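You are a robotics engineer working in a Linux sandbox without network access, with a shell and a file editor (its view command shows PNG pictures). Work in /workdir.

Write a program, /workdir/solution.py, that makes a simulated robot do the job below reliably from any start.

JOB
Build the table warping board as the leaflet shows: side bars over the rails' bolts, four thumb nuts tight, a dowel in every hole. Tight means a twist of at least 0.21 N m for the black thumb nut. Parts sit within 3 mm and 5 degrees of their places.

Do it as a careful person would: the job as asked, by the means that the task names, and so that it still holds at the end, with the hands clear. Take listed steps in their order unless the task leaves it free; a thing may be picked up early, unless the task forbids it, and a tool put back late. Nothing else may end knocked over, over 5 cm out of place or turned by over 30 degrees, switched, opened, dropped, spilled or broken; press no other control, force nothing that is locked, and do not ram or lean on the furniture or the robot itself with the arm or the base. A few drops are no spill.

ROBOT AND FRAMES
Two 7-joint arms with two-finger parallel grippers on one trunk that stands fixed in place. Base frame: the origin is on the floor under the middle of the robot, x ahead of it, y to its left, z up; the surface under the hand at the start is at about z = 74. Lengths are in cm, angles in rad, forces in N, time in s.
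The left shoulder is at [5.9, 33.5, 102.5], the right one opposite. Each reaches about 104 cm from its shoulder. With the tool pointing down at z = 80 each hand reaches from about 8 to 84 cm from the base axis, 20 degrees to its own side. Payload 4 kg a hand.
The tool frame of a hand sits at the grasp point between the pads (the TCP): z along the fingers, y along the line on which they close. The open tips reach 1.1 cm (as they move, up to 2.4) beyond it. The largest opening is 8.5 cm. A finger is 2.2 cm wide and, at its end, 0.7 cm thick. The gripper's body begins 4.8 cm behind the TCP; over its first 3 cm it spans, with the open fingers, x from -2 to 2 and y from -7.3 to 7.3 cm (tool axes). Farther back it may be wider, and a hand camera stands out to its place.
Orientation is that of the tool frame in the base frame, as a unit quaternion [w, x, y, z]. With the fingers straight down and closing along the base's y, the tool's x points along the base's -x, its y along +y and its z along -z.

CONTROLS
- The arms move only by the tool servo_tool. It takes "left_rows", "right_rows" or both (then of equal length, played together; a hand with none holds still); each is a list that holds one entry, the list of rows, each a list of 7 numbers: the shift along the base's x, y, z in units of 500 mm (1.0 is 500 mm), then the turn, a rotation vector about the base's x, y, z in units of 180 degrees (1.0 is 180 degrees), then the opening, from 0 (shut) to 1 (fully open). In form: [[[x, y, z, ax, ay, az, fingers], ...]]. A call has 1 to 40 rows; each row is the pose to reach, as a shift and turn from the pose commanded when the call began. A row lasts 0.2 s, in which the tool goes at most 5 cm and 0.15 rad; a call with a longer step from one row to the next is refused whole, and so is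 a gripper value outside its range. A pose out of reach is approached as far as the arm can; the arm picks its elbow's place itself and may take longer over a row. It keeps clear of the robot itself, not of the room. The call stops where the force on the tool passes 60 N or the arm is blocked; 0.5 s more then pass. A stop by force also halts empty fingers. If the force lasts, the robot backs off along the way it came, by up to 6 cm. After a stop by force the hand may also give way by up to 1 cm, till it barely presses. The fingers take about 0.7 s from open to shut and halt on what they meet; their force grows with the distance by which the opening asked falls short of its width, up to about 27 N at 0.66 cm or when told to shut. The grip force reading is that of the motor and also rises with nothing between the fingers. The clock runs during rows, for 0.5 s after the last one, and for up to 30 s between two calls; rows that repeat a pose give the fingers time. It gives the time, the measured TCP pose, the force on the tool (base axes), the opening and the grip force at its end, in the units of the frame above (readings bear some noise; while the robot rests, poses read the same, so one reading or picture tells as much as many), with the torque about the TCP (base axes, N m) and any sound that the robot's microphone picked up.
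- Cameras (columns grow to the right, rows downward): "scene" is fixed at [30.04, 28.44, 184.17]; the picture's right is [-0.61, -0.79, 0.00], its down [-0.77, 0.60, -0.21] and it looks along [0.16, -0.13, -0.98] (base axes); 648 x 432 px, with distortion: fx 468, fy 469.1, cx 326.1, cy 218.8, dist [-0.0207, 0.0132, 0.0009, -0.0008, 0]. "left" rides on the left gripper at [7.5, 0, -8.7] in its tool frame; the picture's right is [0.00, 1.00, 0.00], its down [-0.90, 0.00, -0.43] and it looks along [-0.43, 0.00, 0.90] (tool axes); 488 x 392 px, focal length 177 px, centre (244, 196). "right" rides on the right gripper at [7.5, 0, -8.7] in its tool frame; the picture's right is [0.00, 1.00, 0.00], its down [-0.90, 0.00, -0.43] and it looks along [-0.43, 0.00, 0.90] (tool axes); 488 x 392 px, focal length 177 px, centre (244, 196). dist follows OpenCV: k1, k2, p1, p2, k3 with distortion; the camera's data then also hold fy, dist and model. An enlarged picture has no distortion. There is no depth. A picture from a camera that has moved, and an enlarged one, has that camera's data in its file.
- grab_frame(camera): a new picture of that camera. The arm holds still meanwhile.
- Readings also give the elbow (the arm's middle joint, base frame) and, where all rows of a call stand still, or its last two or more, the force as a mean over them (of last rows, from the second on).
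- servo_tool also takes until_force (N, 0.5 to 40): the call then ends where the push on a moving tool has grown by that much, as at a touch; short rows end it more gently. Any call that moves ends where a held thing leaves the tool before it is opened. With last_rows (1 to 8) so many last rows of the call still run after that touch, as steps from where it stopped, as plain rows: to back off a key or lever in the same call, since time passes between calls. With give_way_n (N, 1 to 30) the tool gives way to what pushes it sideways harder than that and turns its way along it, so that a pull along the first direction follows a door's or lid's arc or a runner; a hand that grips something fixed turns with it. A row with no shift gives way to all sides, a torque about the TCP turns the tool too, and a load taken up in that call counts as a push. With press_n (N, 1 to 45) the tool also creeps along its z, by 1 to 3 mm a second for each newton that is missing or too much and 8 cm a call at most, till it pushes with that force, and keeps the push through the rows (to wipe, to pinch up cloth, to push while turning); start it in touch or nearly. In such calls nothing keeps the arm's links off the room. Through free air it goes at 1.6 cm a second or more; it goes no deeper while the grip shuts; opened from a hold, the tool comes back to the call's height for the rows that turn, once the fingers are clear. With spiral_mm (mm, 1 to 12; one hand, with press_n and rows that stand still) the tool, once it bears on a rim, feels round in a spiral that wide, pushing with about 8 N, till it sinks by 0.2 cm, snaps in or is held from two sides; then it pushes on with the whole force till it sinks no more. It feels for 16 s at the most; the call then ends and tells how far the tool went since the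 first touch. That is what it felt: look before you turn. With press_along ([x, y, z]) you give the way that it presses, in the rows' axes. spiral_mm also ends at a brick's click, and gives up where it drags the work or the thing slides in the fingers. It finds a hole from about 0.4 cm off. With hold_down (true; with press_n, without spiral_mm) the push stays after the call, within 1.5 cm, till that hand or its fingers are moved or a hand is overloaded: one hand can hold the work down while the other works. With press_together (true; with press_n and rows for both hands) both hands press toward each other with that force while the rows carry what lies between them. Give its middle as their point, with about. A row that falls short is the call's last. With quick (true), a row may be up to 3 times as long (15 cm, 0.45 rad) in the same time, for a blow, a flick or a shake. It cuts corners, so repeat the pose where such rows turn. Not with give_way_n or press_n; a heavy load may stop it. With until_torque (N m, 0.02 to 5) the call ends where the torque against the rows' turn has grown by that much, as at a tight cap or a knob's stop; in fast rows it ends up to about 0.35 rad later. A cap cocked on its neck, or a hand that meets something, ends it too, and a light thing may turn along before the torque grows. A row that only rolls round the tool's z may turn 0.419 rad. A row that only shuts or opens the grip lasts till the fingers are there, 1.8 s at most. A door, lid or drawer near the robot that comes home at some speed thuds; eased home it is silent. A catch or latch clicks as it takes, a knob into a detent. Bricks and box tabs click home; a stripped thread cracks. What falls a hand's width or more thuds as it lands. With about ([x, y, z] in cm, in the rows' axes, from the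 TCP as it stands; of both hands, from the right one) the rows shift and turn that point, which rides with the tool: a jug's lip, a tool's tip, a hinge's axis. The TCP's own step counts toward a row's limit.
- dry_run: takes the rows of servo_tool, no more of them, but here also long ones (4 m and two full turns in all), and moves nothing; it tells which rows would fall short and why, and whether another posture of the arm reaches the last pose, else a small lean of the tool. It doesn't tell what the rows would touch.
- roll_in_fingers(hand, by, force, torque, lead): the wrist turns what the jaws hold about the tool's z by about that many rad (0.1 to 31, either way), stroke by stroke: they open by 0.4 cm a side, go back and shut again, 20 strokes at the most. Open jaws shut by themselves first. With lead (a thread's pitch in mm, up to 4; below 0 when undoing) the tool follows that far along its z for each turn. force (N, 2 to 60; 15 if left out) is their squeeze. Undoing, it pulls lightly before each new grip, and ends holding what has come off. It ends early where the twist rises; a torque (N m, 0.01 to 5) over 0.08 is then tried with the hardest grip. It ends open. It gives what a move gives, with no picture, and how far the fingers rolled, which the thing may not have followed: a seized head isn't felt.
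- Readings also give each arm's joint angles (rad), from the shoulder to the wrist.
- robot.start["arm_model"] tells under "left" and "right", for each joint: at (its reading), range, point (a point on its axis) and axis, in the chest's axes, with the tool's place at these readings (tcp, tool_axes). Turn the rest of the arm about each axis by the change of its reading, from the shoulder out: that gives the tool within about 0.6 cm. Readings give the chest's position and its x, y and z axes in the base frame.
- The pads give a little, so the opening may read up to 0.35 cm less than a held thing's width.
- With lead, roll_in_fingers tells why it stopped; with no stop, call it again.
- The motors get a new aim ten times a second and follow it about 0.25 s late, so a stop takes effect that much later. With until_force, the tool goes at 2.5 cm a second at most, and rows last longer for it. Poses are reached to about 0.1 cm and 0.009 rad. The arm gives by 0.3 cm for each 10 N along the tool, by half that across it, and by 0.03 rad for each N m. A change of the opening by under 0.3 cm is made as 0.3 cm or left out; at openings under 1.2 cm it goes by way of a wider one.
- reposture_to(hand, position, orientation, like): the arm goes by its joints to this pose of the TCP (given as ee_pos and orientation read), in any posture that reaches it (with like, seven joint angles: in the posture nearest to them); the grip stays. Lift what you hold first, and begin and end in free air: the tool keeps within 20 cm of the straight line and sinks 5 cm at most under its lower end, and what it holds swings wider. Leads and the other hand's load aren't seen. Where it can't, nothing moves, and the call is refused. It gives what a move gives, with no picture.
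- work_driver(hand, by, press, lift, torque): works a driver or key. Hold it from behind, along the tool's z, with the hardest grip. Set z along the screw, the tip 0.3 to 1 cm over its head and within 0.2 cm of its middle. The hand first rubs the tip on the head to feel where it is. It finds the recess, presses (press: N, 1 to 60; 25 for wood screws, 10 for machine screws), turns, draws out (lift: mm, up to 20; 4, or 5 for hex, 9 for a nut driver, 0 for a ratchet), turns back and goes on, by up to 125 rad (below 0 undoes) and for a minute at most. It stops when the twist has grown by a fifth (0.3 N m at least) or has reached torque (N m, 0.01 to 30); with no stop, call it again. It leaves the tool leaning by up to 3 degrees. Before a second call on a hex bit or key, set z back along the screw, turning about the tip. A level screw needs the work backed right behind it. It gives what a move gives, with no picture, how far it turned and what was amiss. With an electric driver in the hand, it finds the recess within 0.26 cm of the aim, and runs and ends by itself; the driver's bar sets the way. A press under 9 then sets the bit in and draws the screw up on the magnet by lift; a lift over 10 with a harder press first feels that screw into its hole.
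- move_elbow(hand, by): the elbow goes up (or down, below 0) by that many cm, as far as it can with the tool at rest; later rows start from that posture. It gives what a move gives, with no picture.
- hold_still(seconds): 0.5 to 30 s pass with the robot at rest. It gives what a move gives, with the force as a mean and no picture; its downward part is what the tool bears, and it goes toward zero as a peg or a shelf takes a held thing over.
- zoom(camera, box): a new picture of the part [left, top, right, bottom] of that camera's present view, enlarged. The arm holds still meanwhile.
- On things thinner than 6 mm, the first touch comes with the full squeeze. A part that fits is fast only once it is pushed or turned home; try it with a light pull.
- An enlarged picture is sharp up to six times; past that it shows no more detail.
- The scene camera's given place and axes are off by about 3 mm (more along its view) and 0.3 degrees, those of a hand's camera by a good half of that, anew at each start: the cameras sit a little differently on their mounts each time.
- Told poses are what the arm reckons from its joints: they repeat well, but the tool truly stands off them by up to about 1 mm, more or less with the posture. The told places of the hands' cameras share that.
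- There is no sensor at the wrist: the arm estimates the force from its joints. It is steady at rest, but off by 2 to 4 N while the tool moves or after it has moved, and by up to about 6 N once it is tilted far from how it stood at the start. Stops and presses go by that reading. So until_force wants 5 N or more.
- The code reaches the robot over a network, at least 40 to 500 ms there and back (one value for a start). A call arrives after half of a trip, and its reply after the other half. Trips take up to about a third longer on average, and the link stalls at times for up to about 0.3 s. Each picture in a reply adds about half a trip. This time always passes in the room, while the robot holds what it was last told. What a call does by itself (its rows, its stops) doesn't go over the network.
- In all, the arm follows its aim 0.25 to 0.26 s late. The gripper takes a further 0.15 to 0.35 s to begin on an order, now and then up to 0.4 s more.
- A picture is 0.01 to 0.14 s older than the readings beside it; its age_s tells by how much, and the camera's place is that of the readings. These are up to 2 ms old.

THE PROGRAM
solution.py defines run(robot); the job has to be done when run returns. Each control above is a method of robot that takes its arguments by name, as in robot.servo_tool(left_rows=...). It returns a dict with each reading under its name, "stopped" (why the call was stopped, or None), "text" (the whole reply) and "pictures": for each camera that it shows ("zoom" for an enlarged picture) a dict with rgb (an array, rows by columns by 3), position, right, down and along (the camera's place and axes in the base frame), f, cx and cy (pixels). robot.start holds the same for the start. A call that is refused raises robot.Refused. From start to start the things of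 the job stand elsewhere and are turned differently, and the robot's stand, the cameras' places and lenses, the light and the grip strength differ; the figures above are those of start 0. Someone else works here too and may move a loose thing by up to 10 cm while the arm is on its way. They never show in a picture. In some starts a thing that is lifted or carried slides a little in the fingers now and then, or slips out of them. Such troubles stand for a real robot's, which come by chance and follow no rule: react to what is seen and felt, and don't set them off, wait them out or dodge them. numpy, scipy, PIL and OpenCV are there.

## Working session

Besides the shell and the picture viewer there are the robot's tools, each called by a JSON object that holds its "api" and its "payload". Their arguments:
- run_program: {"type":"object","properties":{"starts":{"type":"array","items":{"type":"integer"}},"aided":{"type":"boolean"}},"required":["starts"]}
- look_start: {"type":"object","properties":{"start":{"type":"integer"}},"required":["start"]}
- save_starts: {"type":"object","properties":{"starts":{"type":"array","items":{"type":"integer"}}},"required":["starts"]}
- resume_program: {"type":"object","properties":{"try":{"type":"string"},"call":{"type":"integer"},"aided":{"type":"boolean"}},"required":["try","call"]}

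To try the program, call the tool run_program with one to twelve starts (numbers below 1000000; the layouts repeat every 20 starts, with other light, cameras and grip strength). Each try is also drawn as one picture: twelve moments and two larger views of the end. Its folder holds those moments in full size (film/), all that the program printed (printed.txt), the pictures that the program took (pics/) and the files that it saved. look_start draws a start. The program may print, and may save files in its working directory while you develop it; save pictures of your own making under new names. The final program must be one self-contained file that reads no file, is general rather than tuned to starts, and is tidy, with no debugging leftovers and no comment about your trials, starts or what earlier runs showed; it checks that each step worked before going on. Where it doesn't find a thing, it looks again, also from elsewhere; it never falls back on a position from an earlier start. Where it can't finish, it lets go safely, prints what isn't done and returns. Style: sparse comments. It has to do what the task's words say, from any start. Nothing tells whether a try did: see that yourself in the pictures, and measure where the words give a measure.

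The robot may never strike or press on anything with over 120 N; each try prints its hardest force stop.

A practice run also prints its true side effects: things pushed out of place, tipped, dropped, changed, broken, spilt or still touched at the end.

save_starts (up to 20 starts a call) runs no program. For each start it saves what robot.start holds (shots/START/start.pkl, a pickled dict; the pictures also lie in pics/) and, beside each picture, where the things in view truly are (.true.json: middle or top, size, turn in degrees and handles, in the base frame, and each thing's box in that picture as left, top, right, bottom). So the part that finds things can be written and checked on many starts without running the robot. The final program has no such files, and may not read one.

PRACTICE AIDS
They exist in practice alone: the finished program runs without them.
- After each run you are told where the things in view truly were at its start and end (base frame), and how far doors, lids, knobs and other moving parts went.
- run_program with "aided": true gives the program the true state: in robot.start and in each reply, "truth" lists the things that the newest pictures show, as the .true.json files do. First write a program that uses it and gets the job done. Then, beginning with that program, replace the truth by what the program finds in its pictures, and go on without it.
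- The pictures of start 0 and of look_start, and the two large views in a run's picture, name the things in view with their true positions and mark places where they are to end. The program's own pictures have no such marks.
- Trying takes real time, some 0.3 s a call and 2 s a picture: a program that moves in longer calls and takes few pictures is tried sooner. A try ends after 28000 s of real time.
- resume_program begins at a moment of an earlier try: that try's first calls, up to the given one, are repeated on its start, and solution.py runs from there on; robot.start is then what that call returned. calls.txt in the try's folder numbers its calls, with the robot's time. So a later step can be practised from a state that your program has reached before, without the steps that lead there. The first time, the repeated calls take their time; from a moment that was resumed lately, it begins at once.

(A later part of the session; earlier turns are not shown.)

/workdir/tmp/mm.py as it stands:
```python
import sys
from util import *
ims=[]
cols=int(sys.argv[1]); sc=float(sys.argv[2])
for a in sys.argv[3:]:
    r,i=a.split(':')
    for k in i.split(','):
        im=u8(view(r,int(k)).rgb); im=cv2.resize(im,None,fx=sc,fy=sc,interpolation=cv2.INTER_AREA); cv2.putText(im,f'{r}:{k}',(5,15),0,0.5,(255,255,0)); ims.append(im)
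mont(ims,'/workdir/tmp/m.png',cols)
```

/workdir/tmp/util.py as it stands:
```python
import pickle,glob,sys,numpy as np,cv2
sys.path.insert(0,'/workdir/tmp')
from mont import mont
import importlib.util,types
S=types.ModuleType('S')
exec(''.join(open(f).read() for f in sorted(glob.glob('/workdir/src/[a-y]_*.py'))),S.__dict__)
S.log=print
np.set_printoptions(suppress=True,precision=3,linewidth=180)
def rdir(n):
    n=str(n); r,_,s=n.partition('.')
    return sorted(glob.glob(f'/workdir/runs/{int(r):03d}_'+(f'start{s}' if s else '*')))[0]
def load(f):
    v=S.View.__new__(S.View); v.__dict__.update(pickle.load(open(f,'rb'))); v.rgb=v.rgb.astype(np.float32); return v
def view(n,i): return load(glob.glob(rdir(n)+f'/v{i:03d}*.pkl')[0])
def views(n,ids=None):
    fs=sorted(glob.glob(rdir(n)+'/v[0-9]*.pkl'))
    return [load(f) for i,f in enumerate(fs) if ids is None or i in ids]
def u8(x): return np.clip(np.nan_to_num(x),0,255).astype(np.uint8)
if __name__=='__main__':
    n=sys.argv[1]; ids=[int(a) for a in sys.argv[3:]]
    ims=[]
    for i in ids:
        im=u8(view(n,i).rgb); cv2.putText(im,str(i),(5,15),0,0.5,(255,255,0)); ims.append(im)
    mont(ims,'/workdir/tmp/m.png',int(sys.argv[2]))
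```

```bash
cd /workdir; for s in 1 2 13 5; do echo "== $s"; W=170 ./lg 036_start$s | sed -n '/STATE/,$p' | grep -E "^plan|^nut 2|TROUBLE|FORCED|unwound|spiral|^nut 3" | awk '/^nut 2/{n=$0; next} /^plan/{print n} {print}' | cut -c1-135 | grep -v "^nut 3.* 0.9" | head -60; done
```

```text
== 1
nut 2 [ 31.85 -28.9   75.58] 0.0 0.94
plan right 4.2 [ 32.04 -29.11  77.36] [130.  -9.   0.] -0.16 0.78 213.0 [49.43 -5.88 76.4 ] None
FORCED DROP nut 2 16
TROUBLE the load is not in the fingers
nut 2 [ 32.9  -23.98  75.63] 0.0 0.9
plan right 4.2 [ 32.9  -23.98  77.44] [327.   0.   0.] 0.0 0.65 212.0 [49.46 -5.97 76.4 ] None
nut 2 [ 29.05 -19.99  75.58] 0.0 0.91
plan left 4.2 [ 29.05 -19.99  77.39] [118.   0.   0.] 0.0 0.87 116.0 [25.42 -6.1  76.4 ] None
nut 3 [-0.01 -0.02 -0.05] 1.0
nut 2 [ 32.57 -13.47  75.55] 0.0 0.93
plan left 4.2 [ 32.57 -13.47  77.36] [109.   0.   0.] 0.0 1.21 170.0 [49.5 26.  76.4] None
FORCED DROP nut 9 22
TROUBLE the load is not in the fingers
nut 2 [39.17  4.05 74.91] 0.0 0.96
plan left 4.2 [39.17  4.05 76.72] [135.   0.   0.] 0.0 4.12 170.0 [49.49 26.   76.4 ] None
FORCED DROP nut 1 12
TROUBLE the load is not in the fingers
nut 2 [40.6   7.73 74.96] 0.0 0.93
plan left 4.2 [40.6   7.73 76.77] [141.   0.   0.] 0.0 3.77 170.0 [49.47 25.99 76.4 ] None
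nut 3 [0. 0. 0.] 0.0
TROUBLE the thumb nut has moved
nut 2 [36.35 16.44 75.  ] 0.0 0.96
plan left 4.2 [36.35 16.44 76.8 ] [153.   0.   0.] 0.0 3.87 170.0 [49.48 26.02 76.4 ] None
nut 2 [ 23.61 -19.11  75.14] 0.116 0.88
plan left 4.2 [ 23.69 -19.11  77.19] [186.  -2.   0.] -0.16 4.89 158.0 [25.51 25.88 76.4 ] None
== 2
nut 2 [ 37.91 -24.66  75.01] 0.0 0.94
plan right 4.2 [ 37.91 -24.66  76.82] [279.   0.   0.] 0.0 0.92 217.0 [54.98  3.88 76.4 ] None
FORCED DROP nut 3 27
TROUBLE the load is not in the fingers
nut 2 [ 44.77 -25.51  74.99] 0.0 0.96
plan right 4.2 [ 44.9  -25.76  76.78] [119.  -9.   0.] -0.16 1.19 217.0 [55.   3.9 76.4] None
nut 2 [ 24.71 -22.93  75.14] 0.102 0.96
plan left 4.2 [ 24.67 -23.11  76.93] [64. -6.  2.] 0.0 0.78 130.0 [30.97  3.94 76.4 ] None
nut 2 [31.69 -4.04 75.68] 0.0 0.94
plan left 4.2 [31.69 -4.04 77.49] [121.   0.   0.] 0.0 1.4 183.0 [55.09 35.87 76.4 ] None
nut 2 [ 30.82 -15.55  75.63] 0.0 0.97
plan left 4.2 [ 30.82 -15.55  77.43] [114.   0.   0.] 0.0 1.03 203.0 [31.1  35.93 76.4 ] None
== 13
nut 2 [ 48.58 -29.96  74.92] 0.0 0.94
plan right 4.2 [ 48.7  -30.22  76.7 ] [115.  -9.   0.] -0.16 0.85 216.0 [49.55 -1.86 76.4 ] None
nut 2 [ 30.93 -27.98  75.08] 0.497 0.95
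plan right 3.4 [ 30.65 -29.36  76.85] [ 95. -45. -10.] -0.31 0.77 238.0 [25.54 -1.82 76.4 ] None
FORCED DROP nut 19 32
TROUBLE the load is not in the fingers
nut 2 [ 27.57 -18.19  75.5 ] 0.0 0.97
plan left 4.2 [ 27.57 -18.19  77.31] [111.   0.   0.] 0.0 4.7 119.0 [25.62 -1.68 76.4 ] None
FORCED DROP nut 6 10
TROUBLE the load is not in the fingers
nut 2 [25.62 -5.8  74.96] 0.0 0.91
plan right 4.2 [25.62 -5.8  77.19] [257.   0.   0.] 0.0 0.71 238.0 [25.63 -1.97 76.4 ] None
nut 3 [ 0.1   0.07 -0.01] 0.8316831683168316
FORCED DROP nut 2 4
TROUBLE the load is not in the fingers
nut 2 [25.34 -6.19 74.56] 3.142 0.94
plan right 3.4 [25.54 -5.52 76.69] [254. -18.   0.] 2.83 0.51 233.0 [37.57  8.14 73.95] 3.141592653589793
nut 3 [ 0.07  0.08 -0.06] 0.7286821705426356
nut 2 [37.46  8.1  74.61] 3.142 0.89
plan right 4.2 [38.34  7.31 76.64] [318.  45.   0.] -2.36 1.64 119.0 [37.57 20.14 73.95] 1.5707963267948966
nut 2 [37.95 20.51 75.21] 1.571 0.85
plan left 3.4 [38.09 21.38 77.26] [124.  17.  16.] -1.26 2.79 244.0 [37.57  8.14 73.95] 0.47123889803846897
FORCED DROP nut 14 35
TROUBLE the load is not in the fingers
nut 2 [38.05 15.3  75.07] 1.571 0.85
plan right 4.2 [38.98 15.23 76.91] [356.  27.   0.] -1.1 4.33 284.0 [37.61  7.91 73.98] 0.47123889803846897
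nut 3 [-0.01  0.06  0.29] 0.8943089430894309
nut 2 [37.47  8.4  74.97] 0.0 0.95
plan left 4.2 [37.47  8.4  76.77] [136.   0.   0.] 0.0 2.77 119.0 [25.58 -1.95 76.4 ] None
FORCED DROP nut 2 8
TROUBLE the load is not in the fingers
nut 2 [31.7   4.37 75.03] 0.0 0.93
plan left 4.2 [31.7   4.37 76.83] [135.   0.   0.] 0.0 0.84 119.0 [25.61 -1.91 76.4 ] None
nut 2 [21.38 -8.53 74.56] 3.142 0.93
plan right 4.2 [22.32 -9.24 76.59] [143. -45.   0.] 2.36 1.54 147.0 [37.61  7.94 73.97] -1.5707963267948966
FORCED DROP nut 6 17
TROUBLE the load is not in the fingers
unwound [ 0.01  0.07  0.03  1.55 -0.    1.52  0.02]
nut 2 [37.37 -5.79 74.56] 3.142 0.91
plan right 4.2 [37.38 -5.29 76.86] [268. -27.   0.] 2.67 0.49 147.0 [37.57  8.28 73.96] -1.8849555921538759
nut 3 [ 0.04 -0.29  0.03] 0.366412213740458
TROUBLE the thumb nut has moved
nut 2 [37.39 -5.79 74.59] 3.142 0.95
plan right 4.2 [37.41 -5.3  76.89] [268. -27.   0.] 2.67 0.49 147.0 [37.58  8.08 73.99] -1.8849555921538759
nut 3 [ 0.05  0.06 -0.07] 0.5190839694656488
nut 2 [37.15  8.34 75.2 ] 1.571 0.96
plan right 4.2 [38.37  7.55 76.66] [327.  45.   0.] -0.79 1.71 119.0 [37.57 20.08 73.99] 0.0
nut 3 [0.01 0.03 0.18] 0.8888888888888888
nut 2 [37.57 20.01 74.97] 0.0 0.91
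plan left 4.2 [37.57 20.01 76.78] [155.   0.   0.] 0.0 3.11 175.0 [49.54 30.08 76.4 ] None
unwound [-0.01  0.06  0.    1.55  0.01  1.52  0.01]
nut 2 [ 35.14 -10.97  75.57] 0.0 0.92
plan right 4.2 [ 34.86 -10.93  77.36] [171.   9.   0.] 0.16 0.65 253.0 [25.55 30.06 76.4 ] None
nut 3 [ 0.17 -0.03  0.03] 0.7722772277227723
== 5
nut 2 [ 41.65 -23.36  75.08] 0.0 0.92
plan right 4.2 [ 41.61 -23.7   77.29] [264.   9.   0.] 0.16 0.21 219.0 [52.66  4.93 76.4 ] None
nut 2 [ 25.55 -22.98  75.04] 0.109 0.95
plan left 4.2 [ 25.48 -23.45  76.78] [ 82. -15.  -0.] -0.16 0.71 130.0 [28.68  6.31 76.4 ] None
FORCED DROP nut 3 16
TROUBLE the load is not in the fingers
nut 2 [ 25.67 -16.32  75.63] 0.0 0.95
plan left 4.2 [ 25.67 -16.32  77.44] [117.   0.   0.] 0.0 4.07 130.0 [28.71  6.31 76.4 ] None
FORCED DROP nut 5 13
TROUBLE the load is not in the fingers
nut 2 [31.94 -9.99 75.53] 0.0 0.94
plan right 4.2 [31.94 -9.99 77.34] [242.   0.   0.] 0.0 0.67 240.0 [28.68  6.35 76.4 ] None
nut 2 [26.76 -3.91 75.59] 0.0 0.96
plan left 4.2 [26.76 -3.91 77.4 ] [112.   0.   0.] 0.0 1.28 184.0 [54.47 36.86 76.4 ] None
FORCED DROP nut 6 25
TROUBLE the load is not in the fingers
nut 2 [32.38 -2.03 75.16] 0.444 0.91
plan left 4.2 [32.45 -1.43 77.13] [107.  16.   7.] -0.16 1.04 184.0 [54.47 36.9  76.4 ] None
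FORCED DROP nut 5 22
TROUBLE the load is not in the fingers
nut 2 [39.2  10.25 74.63] 3.142 0.88
plan left 3.4 [39.03  9.78 76.93] [250.  27.   0.] -2.67 0.45 239.0 [41.23 15.61 73.94] 1.8849555921538759
nut 2 [41.16 16.05 75.28] 1.571 0.93
plan left 4.2 [41.07 14.76 77.24] [228.  43. -21.] -0.79 1.24 239.0 [41.23 15.61 73.94] 0.0
nut 3 [-0.    0.06 -0.07] 0.6923076923076923
nut 2 [41.3  15.7  75.03] 0.0 0.92
plan left 4.2 [41.3  15.7  76.84] [146.   0.   0.] 0.0 4.5 184.0 [54.46 36.89 76.4 ] None
unwound [-0.12  0.06 -0.1   1.56  0.    1.52  0.01]
nut 2 [33.05  9.53 75.12] 0.0 0.89
plan left 3.4 [34.01 10.79 76.71] [233. -45.   0.] -0.79 -0.59 239.0 [41.19 15.54 73.93] 0.0
nut 3 [ 0.09  0.11 -0.11] 0.896551724137931
TROUBLE something is in the way at the thumb nut
nut 2 [33.04  9.47 74.91] 0.152 0.75
plan left 3.4 [33.16  9.22 77.25] [98.  8.  2.] 0.0 -0.92 225.0 [30.56 38.23 76.4 ] None
nut 3 [ 0.02 -0.05  0.08] 0.7227722772277227
TROUBLE something is in the way at the thumb nut
TROUBLE no thumb nut is to be seen within reach
TROUBLE no thumb nut is to be seen within reach
nut 2 [33.06  9.51 75.02] 0.0 0.86
plan left 3.4 [32.64  9.95 77.29] [133.   0.   0.] 0.0 -1.05 225.0 [30.6  38.18 76.4 ] None
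nut 3 [ 0.02 -0.03 -0.01] 0.7920792079207921
TROUBLE something is in the way at the thumb nut
unwound [-0.11  0.07 -0.09  1.55  0.01  1.52  0.01]
TROUBLE no thumb nut is to be seen within reach
nut 2 [33.03  9.47 74.99] 0.101 0.86
plan left 3.4 [33.39  9.75 77.3 ] [204.   4.   3.] 0.16 -1.45 277.0 [30.54 38.19 76.4 ] None
TROUBLE something is in the way at the thumb nut
TROUBLE no thumb nut is to be seen within reach
```

```bash
cd /workdir && grep -n "nut 2 \[33.05\|nut 2 \[33.04\|nut 2 \[33.03" -B6 runs/036_start5/log.txt | grep view; W=170 ./lg 036_start5 | tail -70 | grep -v "^nut?" | cut -c1-110 | head -50
```

```text
671-  view 161 call 462
674-  view 162 call 464
697-  view 170 call 480
700-  view 171 call 482
1337-  view 424 call 901
1340-  view 425 call 903
STATE 896
follow 1 [41.55 21.5  74.06] -93.42 0.9071428571428571
frame True [53.57, 20.86, 73.95] -93.33 ('foot', [0.05, -24.07], -0.31) ('right', [16.13, -12.09], 0.11) ('lef
nut 1 [33.08  9.45 75.75] 0.91
nut 2 [33.03  9.47 74.99] 0.101 0.86
plan left 3.4 [33.39  9.75 77.3 ] [204.   4.   3.] 0.16 -1.45 277.0 [30.54 38.19 76.4 ] None
nut 3 [ 0.04  0.03 -0.03] 0.900990099009901
TROUBLE something is in the way at the thumb nut
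STATE 915
follow 1 [41.56 21.59 74.07] -93.4 0.9071428571428571
frame True [53.57, 20.94, 73.96] -93.35 ('foot', [0.07, -24.08], -0.21) ('right', [16.12, -12.09], 0.13) ('lef
nut 1 [31.94  9.38 74.77] 0.48
nut 2 [32.68  9.31 75.51] 1.414 0.42
nut 1 [53.12 15.7  75.57] 0.27
nut 2 [53.48 15.55 76.76] 1.571 0.43
nut 1 [52.92 11.26 75.72] 0.35
nut 2 [52.93 11.32 76.24] 1.751 0.35
nut 1 [49.46 73.62 75.38] 0.24
nut 2 [50.1  73.99 77.83] 1.571 0.41
nut 1 [52.46 79.78 74.53] 0.52
nut 2 [53.37 79.7  79.11] 1.571 0.47
nut 1 [53.03 73.81 73.89] 0.57
nut 2 [52.5  74.76 71.48] 0.176 0.34
nut 1 [50.9  82.59 73.97] 0.53
nut 2 [51.01 82.63 75.59] 1.945 0.49
nut 1 [54.11 81.33 74.15] 0.42
nut 2 [55.31 82.02 76.93] 1.72 0.43
nut 1 [50.34  7.25 75.41] 0.25
nut 2 [49.68  7.63 75.03] 1.571 0.21
nut 1 [57.67 79.03 75.78] 0.45
nut 2 [57.75 78.78 75.15] 2.343 0.52
nut 1 [32.82 35.75 76.99] 0.33
nut 2 [32.88 35.32 75.24] 1.571 0.33
nut 1 [60.3  74.67 76.4 ] 0.38
nut 2 [60.56 75.68 78.27] 1.571 0.38
nut 1 [51.81 34.73 75.1 ] 0.33
nut 2 [51.74 34.04 75.17] 1.239 0.31
nut 1 [50.15 -3.23 75.31] 0.24
nut 2 [50.48 -4.27 70.99] 1.571 0.26
nut 1 [56.31 38.6  76.38] 0.43
TROUBLE no thumb nut is to be seen within reach
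>> Not done no thumb nut is to be seen within reach
```

```bash
cd /workdir/tmp && python3 mm.py 3 0.9 36.5:161,162,163,164,165,166; grep -n "view 4[23]" -A2 ../runs/036_start5/log.txt | grep -v "^--" | cut -c1-110 | head -30
```

```text
187:  view 42 call 137
188-held 0.9736842105263158 [ 0.05 -0.03 -0.01] 0.003158915809236437
189-  [234] l [40.62  5.69 79.62] [176.3  -0.1   0.1] F [-0.5  0.8 -1.2] M [-0.04, -0.05, 0.0] w 4.0 j [ 0.6  
199:  view 43 call 146
200-frame True [53.53, 20.95, 73.99] -93.35 ('foot', [-0.0, -23.99], -0.03) ('right', [16.05, -11.95], 0.01)
201-  [251] l [43.34 61.27 93.17] [266.3  -0.1  -0.1] F [-1.4  1.1 -1.3] M [-0.12, -0.04, 0.05] w 8.52 j [-0.4
1325:  view 420 call 894
1326-nut? [50.51 82.84 75.8 ] 1.3697150027477536
1327-nut? [56.91 79.04 75.8 ] 1.00082476795858
1328:  view 421 call 895
1329:  view 422 call 896
1330-STATE 896
1331-  [1430] l [ 37.88  28.87 103.95] [176.9   0.1  -0.1] F [-1.1 -0.5  0.2] M [0.23, -0.31, -0.11] w 8.52 j 
1333:  view 423 call 899
1334-follow 1 [41.55 21.5  74.06] -93.42 0.9071428571428571
1335-frame True [53.57, 20.86, 73.95] -93.33 ('foot', [0.05, -24.07], -0.31) ('right', [16.13, -12.09], 0.11) 
1337:  view 424 call 901
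1338-nut 1 [33.08  9.45 75.75] 0.91
1339-  [1437] l [27.49 21.86 91.29] [138.1   0.2   0.2] F [-1.1 -0.3 -0.7] M [0.17, -0.12, -0.08] w 8.52 j [ 0
1340:  view 425 call 903
1341-nut 2 [33.03  9.47 74.99] 0.101 0.86
1342:  view 426 call 904
1343-plan left 3.4 [33.39  9.75 77.3 ] [204.   4.   3.] 0.16 -1.45 277.0 [30.54 38.19 76.4 ] None
1344-  [1446] l [33.34  9.83 80.26] [203.8   3.7   2.8] F [-0.7  0.5 -0.5] M [0.1, -0.22, -0.16] w 3.35 j [ 0.
1345:  view 427 call 906
1346-nut 3 [ 0.04  0.03 -0.03] 0.900990099009901
1347-  [1447] l [33.42  9.83 78.82] [203.7   3.9   2.8] F [-1.1  0.1  0.6] M [0.04, -0.2, -0.22] w 3.35 j [ 0.
1353:  view 428 call 912
1354:  view 429 call 913
1355:  view 430 call 914
```

View /workdir/tmp/m.png

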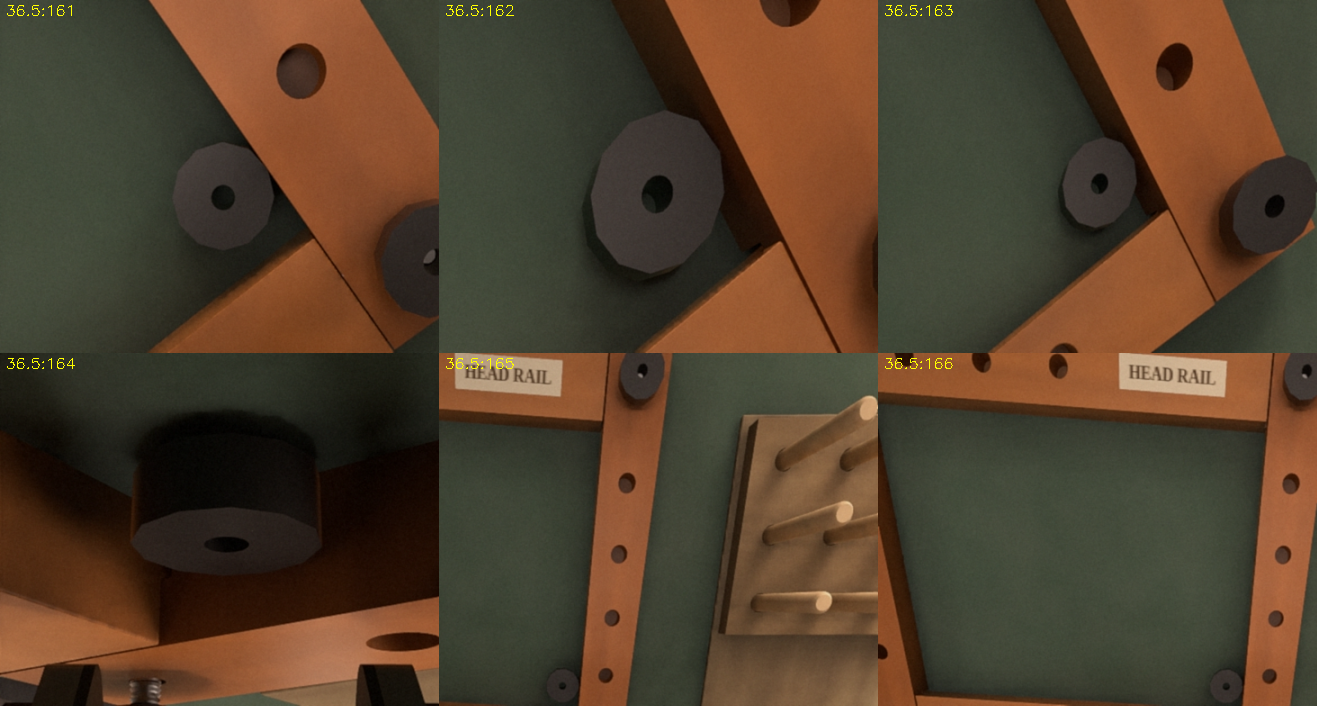

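```bash
cd /workdir && cat src/j_dowels.py
```

```text
DOWEL_GAP, STEEPEST_HAND = 2.8, 0.97
HOLE_TO_TOP = (DOWEL_LENGTH - HOLE_DEPTH) * UP
HOLES = [(name, k) for name in ("head", "foot", "left", "right") for k in range(len(SHAPES[name].holes))]


def holding_upright(held, foot, yaw):
    """The tool pose that stands a dowel, given by its ends in the tool's frame, on a point."""
    axis = normalised(held[1] - held[0])
    angles = yaw, np.arcsin(axis[0]), np.arctan2(axis[1], -axis[2])
    return np.r_[foot - tool_axes(angles) @ held[0], angles]


def tips_of(pose):
    return pose[:3] + tip_depth(2 * DOWEL_RADIUS) * tool_axes(pose[3:])[:, 2]


def hole_near(view, point):
    """The place of an open hole near a point, and the share of its rim that shows."""
    return fit_circle(view, np.log(np.maximum(wood_light(blurred(view.rgb, 1.0)), 0) + 6), point, HOLE_RADIUS, 1.5)


def stands_at(views, top):
    """Whether the pictures show an upright dowel with its top at this point."""
    ends, shown = fit_dowel(views, upright(top), 0.15, 0.02)
    log("stands", ends[1] - top, ends[0] - upright(top)[0], shown)
    return shown[0] > 0.6 and shown[2] > 0.35 and np.linalg.norm(ends[1] - top) < 0.6


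class DowelWork:
    """Takes the dowels from the rack to the holes, and stands up those that fall."""

    def __init__(self, bench):
        self.bench, self.beams = bench, bench.beams
        self.filled, self.hole = set(), HOLES[0]
        self.missed, self.tried = np.zeros((0, 3)), []
        self.skins = {opening: hand_skin(opening) for opening in (DOWEL_GAP, 1.9, 0)}

    def fill_all(self):
        self.bench.follow_frame()
        for self.hole in HOLES:
            attempt(self.fill, self.recover, 12)
        attempt(self.check, self.recover, 12)

    def hole_point(self, hole):
        return self.beams[hole[0]](SHAPES[hole[0]].holes[hole[1]])

    def note(self, filled):
        self.filled = filled
        tops = [self.hole_point(hole) + HOLE_TO_TOP for hole in filled]
        self.bench.standing = np.reshape(tops, (-1, 3))

    def fill(self):
        if self.hole not in self.filled:
            point = self.hole_point(self.hole)
            arm, held, yaw = self.take(point)
            point = self.insert(arm, held, point, yaw)
            if not stands_at([arm.look([point, point + HOLE_TO_TOP], 2.0)], point + HOLE_TO_TOP):
                raise Trouble("the dowel does not stand in its hole")
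            self.note(self.filled | {self.hole})

    def check(self):
        """Looks over all the holes; one that has lost its dowel is filled on the next try."""
        self.fill()
        for name in SHAPES:
            points = {hole: self.hole_point(hole) for hole in HOLES if hole[0] == name}
            views = self.bench.around(np.mean(list(points.values()), 0) + 4 * UP, 20, 11)
            for hole, point in points.items():
                if not stands_at(views, point + HOLE_TO_TOP) and max(hole_near(view, point)[1] for view in views) > 0.8:
                    self.hole = hole
                    self.note(self.filled - {hole})
                    raise Trouble("a hole has lost its dowel")

    def recover(self):
        """Takes stock of the frame and the rack, and stands up a dowel that is in neither."""
        bench = self.bench
        place = min(bench.arms, key=lambda arm: arm.pos[2]).pos
        bench.let_go()
        bench.follow_frame()
        self.note(self.filled)
        point = self.hole_point(self.hole)
        if self.hole not in self.filled and stands_at(bench.around(point + 4 * UP, 20, 8), point + HOLE_TO_TOP):
            self.note(self.filled | {self.hole})
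        bench.scan_rack(bench.rack_body.mean(0))
        bench.rack = self.worth_trying(bench.rack)
        if len(self.filled) + len(bench.rack) < len(HOLES):
            centre = at_height(bench.middle.pos, TABLE + DOWEL_LENGTH)
            views = bench.around(centre, 19, 14)
            tops = self.worth_trying(spot_standing_dowels(views, centre, 14))
            tops = [top for top in tops[bench.over_frame(tops, -4.5)] if stands_at(views, top)]
            bench.rack = np.vstack([bench.rack, *tops])
        if len(self.filled) + len(bench.rack) < len(HOLES):
            if (ends := self.find_fallen(place)) is not None:
                self.stand_up(ends)
            elif not len(bench.rack):
                bench.find_rack()

    def worth_trying(self, tops):
        return tops[np.sum(cdist(tops, self.missed) < 0.7, 1) < 2]

    def standing_pose(self, arm, held, foot, other=None):
        """A pose clear of all else with the dowel upright on a point, to go with another pose; or None."""
        if abs(holding_upright(held, foot, 0)[4]) > STEEPEST_HAND:
            return None
        obstacles = self.bench.obstacles()
        obstacles = obstacles[apart(obstacles, foot) > 1.5]
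        for turn in sorted(np.linspace(-2.2, 2.2, 23), key=abs):
            pose = holding_upright(held, foot, arm.easy_yaw(foot) + turn)
            if (arm.can_work(pose, pose[2] + 6) and (other is None or arm.can_turn(other, pose))
                    and clearance(self.skins[DOWEL_GAP], tips_of(pose), pose[3:], obstacles) > 0.4 + abs(pose[4])):
                return pose
        return None

    def take(self, point):
        """Draws the nearest standing dowel that can be brought to a hole; gives arm, hold and a yaw for the hole."""
        bench = self.bench
        for pitch, arm in itertools.product((0, 0.15, -0.15, 0.3, -0.3, 0.45, 0.6), bench.arms[::-1]):
            held = upright(GRASP_DEPTH * UP, DOWEL_LENGTH) @ tool_axes((0, pitch, 0)) + 0.9 * UP
            end = self.standing_pose(arm, held, point - HOLE_DEPTH * UP)
            for top in bench.rack[np.argsort(apart(bench.rack, point))] if end is not None else ():
                start = self.standing_pose(arm, held, top - DOWEL_LENGTH * UP, end)
                if start is not None:
                    log("DOWEL", arm.side, top, np.degrees(start[3:5]), np.degrees(end[3]))
                    return arm, self.draw(arm, top, start), end[3]
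        raise Trouble("no dowel can be brought to a hole")

    def draw(self, arm, top, grasp):
        bench = self.bench
        arm.go(grasp + [0, 0, 5.5, 0, 0, 0], CLEAR_HEIGHT, opening=DOWEL_GAP)
        views = [arm.look(upright(top), 2.5)]
        ends, shown = fit_dowel(views, upright(top), (0.3, 0.3, 0.03), 0.05, pale=True)
        log("in rack", ends[1] - top, ends[0] - upright(top)[0], shown, dowel_scores(views, ends[None], 0.12, False)[0])
        if max(shown[0], dowel_scores(views, ends[None], 0.12, False)[0, 0]) < 0.3 or shown[2] < 0.5:
            self.missed = np.vstack([self.missed, top])
            raise Trouble("the dowel has moved")
        grasp[:2] += (ends[1] - top)[:2]
        arm.go(grasp + [0, 0, 3.6, 0, 0, 0], speed=8)
        if arm.lower(grasp[2], speed=2.5, force=8) > 0.4:
            raise Trouble("something is in the way at a dowel")
        held = self.grip(arm, upright(ends[1], DOWEL_LENGTH))
        bench.rack = bench.rack[apart(bench.rack, top) > 1.5]
        arm.rise(HOLE_DEPTH + 1.0, speed=5)
        return held

    def grip(self, arm, ends):
        arm.grip(0)
        arm.check_hold(2 * DOWEL_RADIUS, "dowel")
        return arm.hand.inverse()(ends) * [1, 0, 1]

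    def see(self, arm, held):
        """Where the dowel now sits in the fingers."""
        views = [arm.look(arm.hand(held), 2.5)]
        ends, shown = fit_dowel(views, arm.hand(held), (0.12, 0.05, 0.6), (0.005, 0.06), arm.axes[:, 1])
        log("in hand", *(arm.hand.inverse()(ends) - held), shown)
        if shown[0] < 0.45:
            raise Trouble("the dowel cannot be made out in the fingers")
        return arm.hand.inverse()(ends)

    def carry(self, arm, held, end):
        self.bench.carry(arm, np.linspace(*held, 8) + [[[0.5, 0, 0]], [[-0.5, 0, 0]]], detours(arm.aim, end))

    def insert(self, arm, held, point, yaw):
        """Carries the dowel to a hole and pushes it home; gives the place of the hole."""
        def above(gap, aside=0.0):
            return holding_upright(held, point + gap * UP + aside, yaw)

        inward = normalised(self.bench.middle(THICK * UP) - point)
        for count in range(4):
            # The dowel shows best against the bare table inside the frame.
            poses = [above(0, distance * inward) for distance in (7, 5, 3, 0)]
            self.carry(arm, held, max(poses, key=arm.at_ease))
            held = self.see(arm, held)
            self.carry(arm, held, above(1.5, unit(yaw)))
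            arm.go(above(1.5, unit(yaw)), speed=8)
            seen, share = hole_near(arm.look(point, 3.0), point)
            log("hole", seen - point, share)
            if share < 0.4:
                raise Trouble("the hole is not where it was")
            point = seen
            arm.settle(above(0.4), [held[0]], 0.05, speed=8)
            home = above(-HOLE_DEPTH)[2]
            arm.lower(home - 0.8, speed=2.0)
            log("dowel down", arm.pos[2] - home)
            if arm.pos[2] > home + 1.0 and count:
                arm.move(press_n=8, spiral_mm=4, press_along=[0, 0, -1], rest=2)
                log("spiral", arm.pos[2] - home)
            if arm.pos[2] < home + 1.0:
                arm.lower(home - 0.8, speed=1.5, force=12)
                log("pushed", arm.pos[2] - home)
                arm.grip(DOWEL_GAP)
                arm.rise(5.5)
                return point
            arm.rise(1.5, speed=4)
        raise Trouble("the dowel does not go into its hole")

    def find_fallen(self, near):
        """The ends of a dowel that lies or leans somewhere, or None."""
        for place in (near, *(LOOKOUTS[np.argsort(apart(LOOKOUTS, near))] + [6, 0])):
            centre = at_height(place, TABLE + 1)
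            for guess in spot_fallen_dowels(self.bench.around(centre, 29, 19), centre, 19)[:2]:
                ends = self.examine(guess, 0.4)[0]
                if ends is not None:
                    return ends
        return None

    def examine(self, guess, shift):
        """The ends of a fallen dowel from close by (None if it is not there), and all that is around it."""
        views = self.bench.around(guess.mean(0), 16.5, 9)
        ends, shown = fit_dowel(views, guess, shift, 0.05, pale=True)
        log("fallen", *ends, shown)
        grid = plane_grid(at_height(ends.mean(0), TABLE + BOARD), 8.5, 0.4)
        raised = ~np.any([bare_table(view, grid, 1.5) for view in views], 0)
        raised &= apart(grid[:, :, None], np.linspace(*ends, 30)).min(-1) > DOWEL_RADIUS + 0.3
        around = np.vstack([self.bench.obstacles(), cylinders(grid[raised], 0.2)])
        return ends if shown.prod() > 0.35 and abs(ends[1, 2] - ends[0, 2]) < 10.5 else None, around

    def grasps(self, ends, around):
        """Ways to take a dowel that lies or leans, best first: arm, opening, pose and its ends in the hand."""
        options = []
        for far, near in (ends, ends[::-1]):
            axis = normalised(near - far)
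            yaw = np.arctan2(axis[1], axis[0])
            under = np.cross(unit(yaw + PI / 2), axis)
            for pitch, offset, depth, opening in itertools.product(
                    (0.9, 0.78, 0.65, 0.5, 0.3, 0), (1.3, 2.3, 4.5, 7), (0.9, 0.48), (DOWEL_GAP, 1.9)):
                axes = tool_axes((yaw, pitch, 0))
                tips = near - offset * axis + depth * under + 1.1 * axes[:, 0]
                if tips[2] - 1.1 * axes[2, 0] < TABLE - 0.1 or -offset * axis @ axes[:, 2] > 4.5:
                    continue
                gap = min(clearance(self.skins[opening], tips, (yaw, pitch, 0), around, -0.1),
                          clearance(self.skins[0], tips, (yaw, pitch, 0), self.bench.dowels()))
                for arm in self.bench.arms if gap > 0.1 else ():
                    pose = np.r_[tips - tip_depth(2 * DOWEL_RADIUS) * axes[:, 2], arm.yaw_near(tips, yaw), pitch, 0]
                    if arm.can_work(pose, CLEAR_HEIGHT):
                        worth = (4 * min(gap, 0.5) + depth + 0.5 * opening - 0.1 * offset - abs(pitch - 0.75)
                                 - 5 * arm.effort(pose) - 2 * sum(np.abs(pose - bad).max() < 0.6 for bad in self.tried))
                        options.append((worth, arm, opening, pose, (np.array([far, near]) - pose[:3]) @ axes))
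        return [option[1:] for option in sorted(options, key=lambda option: -option[0])]

    def to_stand(self, options):
        """The first of these grasps with which the dowel can be stood inside the frame, and that pose; or None."""
        places = self.bench.middle([[0, 0, 0], [5, 0, 0], [-5, 0, 0], [0, 3, 0], [0, -3, 0]])
        places = places[cdist(places[:, :2], self.bench.dowels()[:, :2]).min(1, initial=9) > 4]
        for option, place in itertools.product(options, places):
            arm, _, start, held = option
            pose = self.standing_pose(arm, held, at_height(place, TABLE), start)
            if pose is not None:
                return option, pose
        return None

    def to_lie(self, options):
        """A grasp and a pose that lay the dowel inside the frame so that it can be stood up from there; or None."""
        obstacles = self.bench.obstacles()
        for along, turn in itertools.product((0, -5, 5), (0, 0.5, -0.5, 1.0, -1.0, PI / 2)):
            ends = self.bench.middle([along, 0, DOWEL_RADIUS] + np.outer([-0.5, 0.5], DOWEL_LENGTH * unit(turn)))
            if self.to_stand(self.grasps(ends, obstacles)):
                for option, (far, near) in itertools.product(options, (ends, ends[::-1])):
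                    arm, opening, start, held = option
                    axis = held[1] - held[0]
                    angles = arm.yaw_near(near, np.arctan2(*(near - far)[1::-1])), np.arctan2(-axis[2], -axis[0]), 0
                    pose = np.r_[far - tool_axes(angles) @ held[0], angles]
                    if (abs(angles[1]) < STEEPEST_HAND and arm.can_work(pose, CLEAR_HEIGHT) and arm.can_turn(start, pose)
                            and clearance(self.skins[opening], tips_of(pose), angles, obstacles) > 0.5):
                        return option, pose
        return None

    def stand_up(self, ends):
        """Stands a fallen dowel on the table inside the frame; it is first moved where that takes more room."""
        for _ in range(8):
            ends, around = self.examine(ends, 0.8)
            if ends is None:
                raise Trouble("the fallen dowel has moved")
            options = self.grasps(ends, around)
            standing = self.to_stand(options)
            plan = standing or options and self.to_lie(options)
            if not plan:
                ends = self.drag(ends, around)
                continue
            option, pose = plan
            log("to stand" if standing else "to lie", option[0].side, *option[1:3], pose)
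            arm, held = option[0], self.pick_up(*option)
            self.carry(arm, held, pose)
            arm.go(pose + [0, 0, 1.2, 0, 0, 0], speed=5)
            arm.lower(pose[2] - 0.8, speed=1.0)
            log("set down", arm.pos[2] - pose[2])
            ends = arm.hand(held)
            arm.grip(DOWEL_GAP + 0.6 * bool(standing))
            arm.rise(5, speed=5)
            if standing:
                self.bench.rack = np.vstack([self.bench.rack, at_height(ends[0], TABLE + DOWEL_LENGTH)])
                return
        raise Trouble("the fallen dowel cannot be got at")

    def pick_up(self, arm, opening, pose, held):
        self.tried.append(pose)
        ends = Pose(pose[:3], tool_axes(pose[3:]))(held)
        arm.go(pose + [0, 0, 2.5, 0, 0, 0], CLEAR_HEIGHT, opening=opening, speed=12)
        found, shown = fit_dowel([arm.look(ends, 2.0)], ends, (0.1, 0.3, 0.1), (0.03, 0.005), arm.axes[:, 1], True)
        log("lies", *(found - ends), shown)
        if shown[0] < 0.35:
            raise Trouble("the fallen dowel has moved")
        pose = pose + np.r_[(found - ends)[1] @ arm.axes[:, 1] * arm.axes[:, 1], 0, 0, 0]
        arm.go(pose + [0, 0, 1.5, 0, 0, 0], speed=5)
        left = arm.lower(pose[2] - 0.1, speed=1.2)
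        log("at fallen", left)
        if left > 0.55:
            raise Trouble("something is in the way at the fallen dowel")
        held = self.grip(arm, ends)
        arm.rise(1.5, speed=4)
        return held

    def drag(self, ends, around):
        """Rolls or slides a dowel toward more room with the shut fingertips on top of it; gives its new ends."""
        axis = normalised((ends[1] - ends[0]) * [1, 1, 0])
        side, spine, options = np.cross(UP, axis), np.linspace(*ends, 12), []
        moves = [(sign * side, lead, 2 * (1.0 - lead), 0.5) for sign in (-1, 1) for lead in (0, 0.35, 0.7)]
        moves += [(sign * axis, 0, stroke, 1.0) for sign in (-1, 1) for stroke in (4, 8, 12)]
        for (way, lead, stroke, share), spot, flip, arm in itertools.product(moves, (6, 3, 8), (-1, 1), self.bench.arms):
            tips = spine[spot] + lead * way + DOWEL_RADIUS * UP
            angles = arm.yaw_near(tips, np.arctan2(*(flip * side)[1::-1])), 0, 0
            pose = np.r_[tips + tip_depth(0) * UP, angles]
            room = room_at(spine + share * stroke * way, around, 0.3)
            if room.min() > 0.35 and arm.can_work(pose, CLEAR_HEIGHT) and all(
                    clearance(self.skins[0], tips + k * stroke * way, angles, around) > 0.05 for k in (0, 0.5, 1)):
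                worth = min(np.sort(room)[-3], 2.6) - 0.02 * stroke - 0.01 * abs(spot - 6) - 0.3 * arm.effort(pose)
                options.append((worth, arm, pose, stroke * way, share))
        if not options:
            raise Trouble("the fallen dowel cannot be got at")
        _, arm, pose, stroke, share = max(options, key=lambda option: option[0])
        log("drag", arm.side, pose, stroke)
        arm.go(pose + [0, 0, 1.2, 0, 0, 0], CLEAR_HEIGHT, opening=0, speed=12)
        arm.lower(pose[2] - 0.5, speed=1.0)
        arm.move(arm.aim[:3] + stroke, speed=2, until_force=20)
        arm.rise(3, speed=4)
        return ends + share * stroke
```

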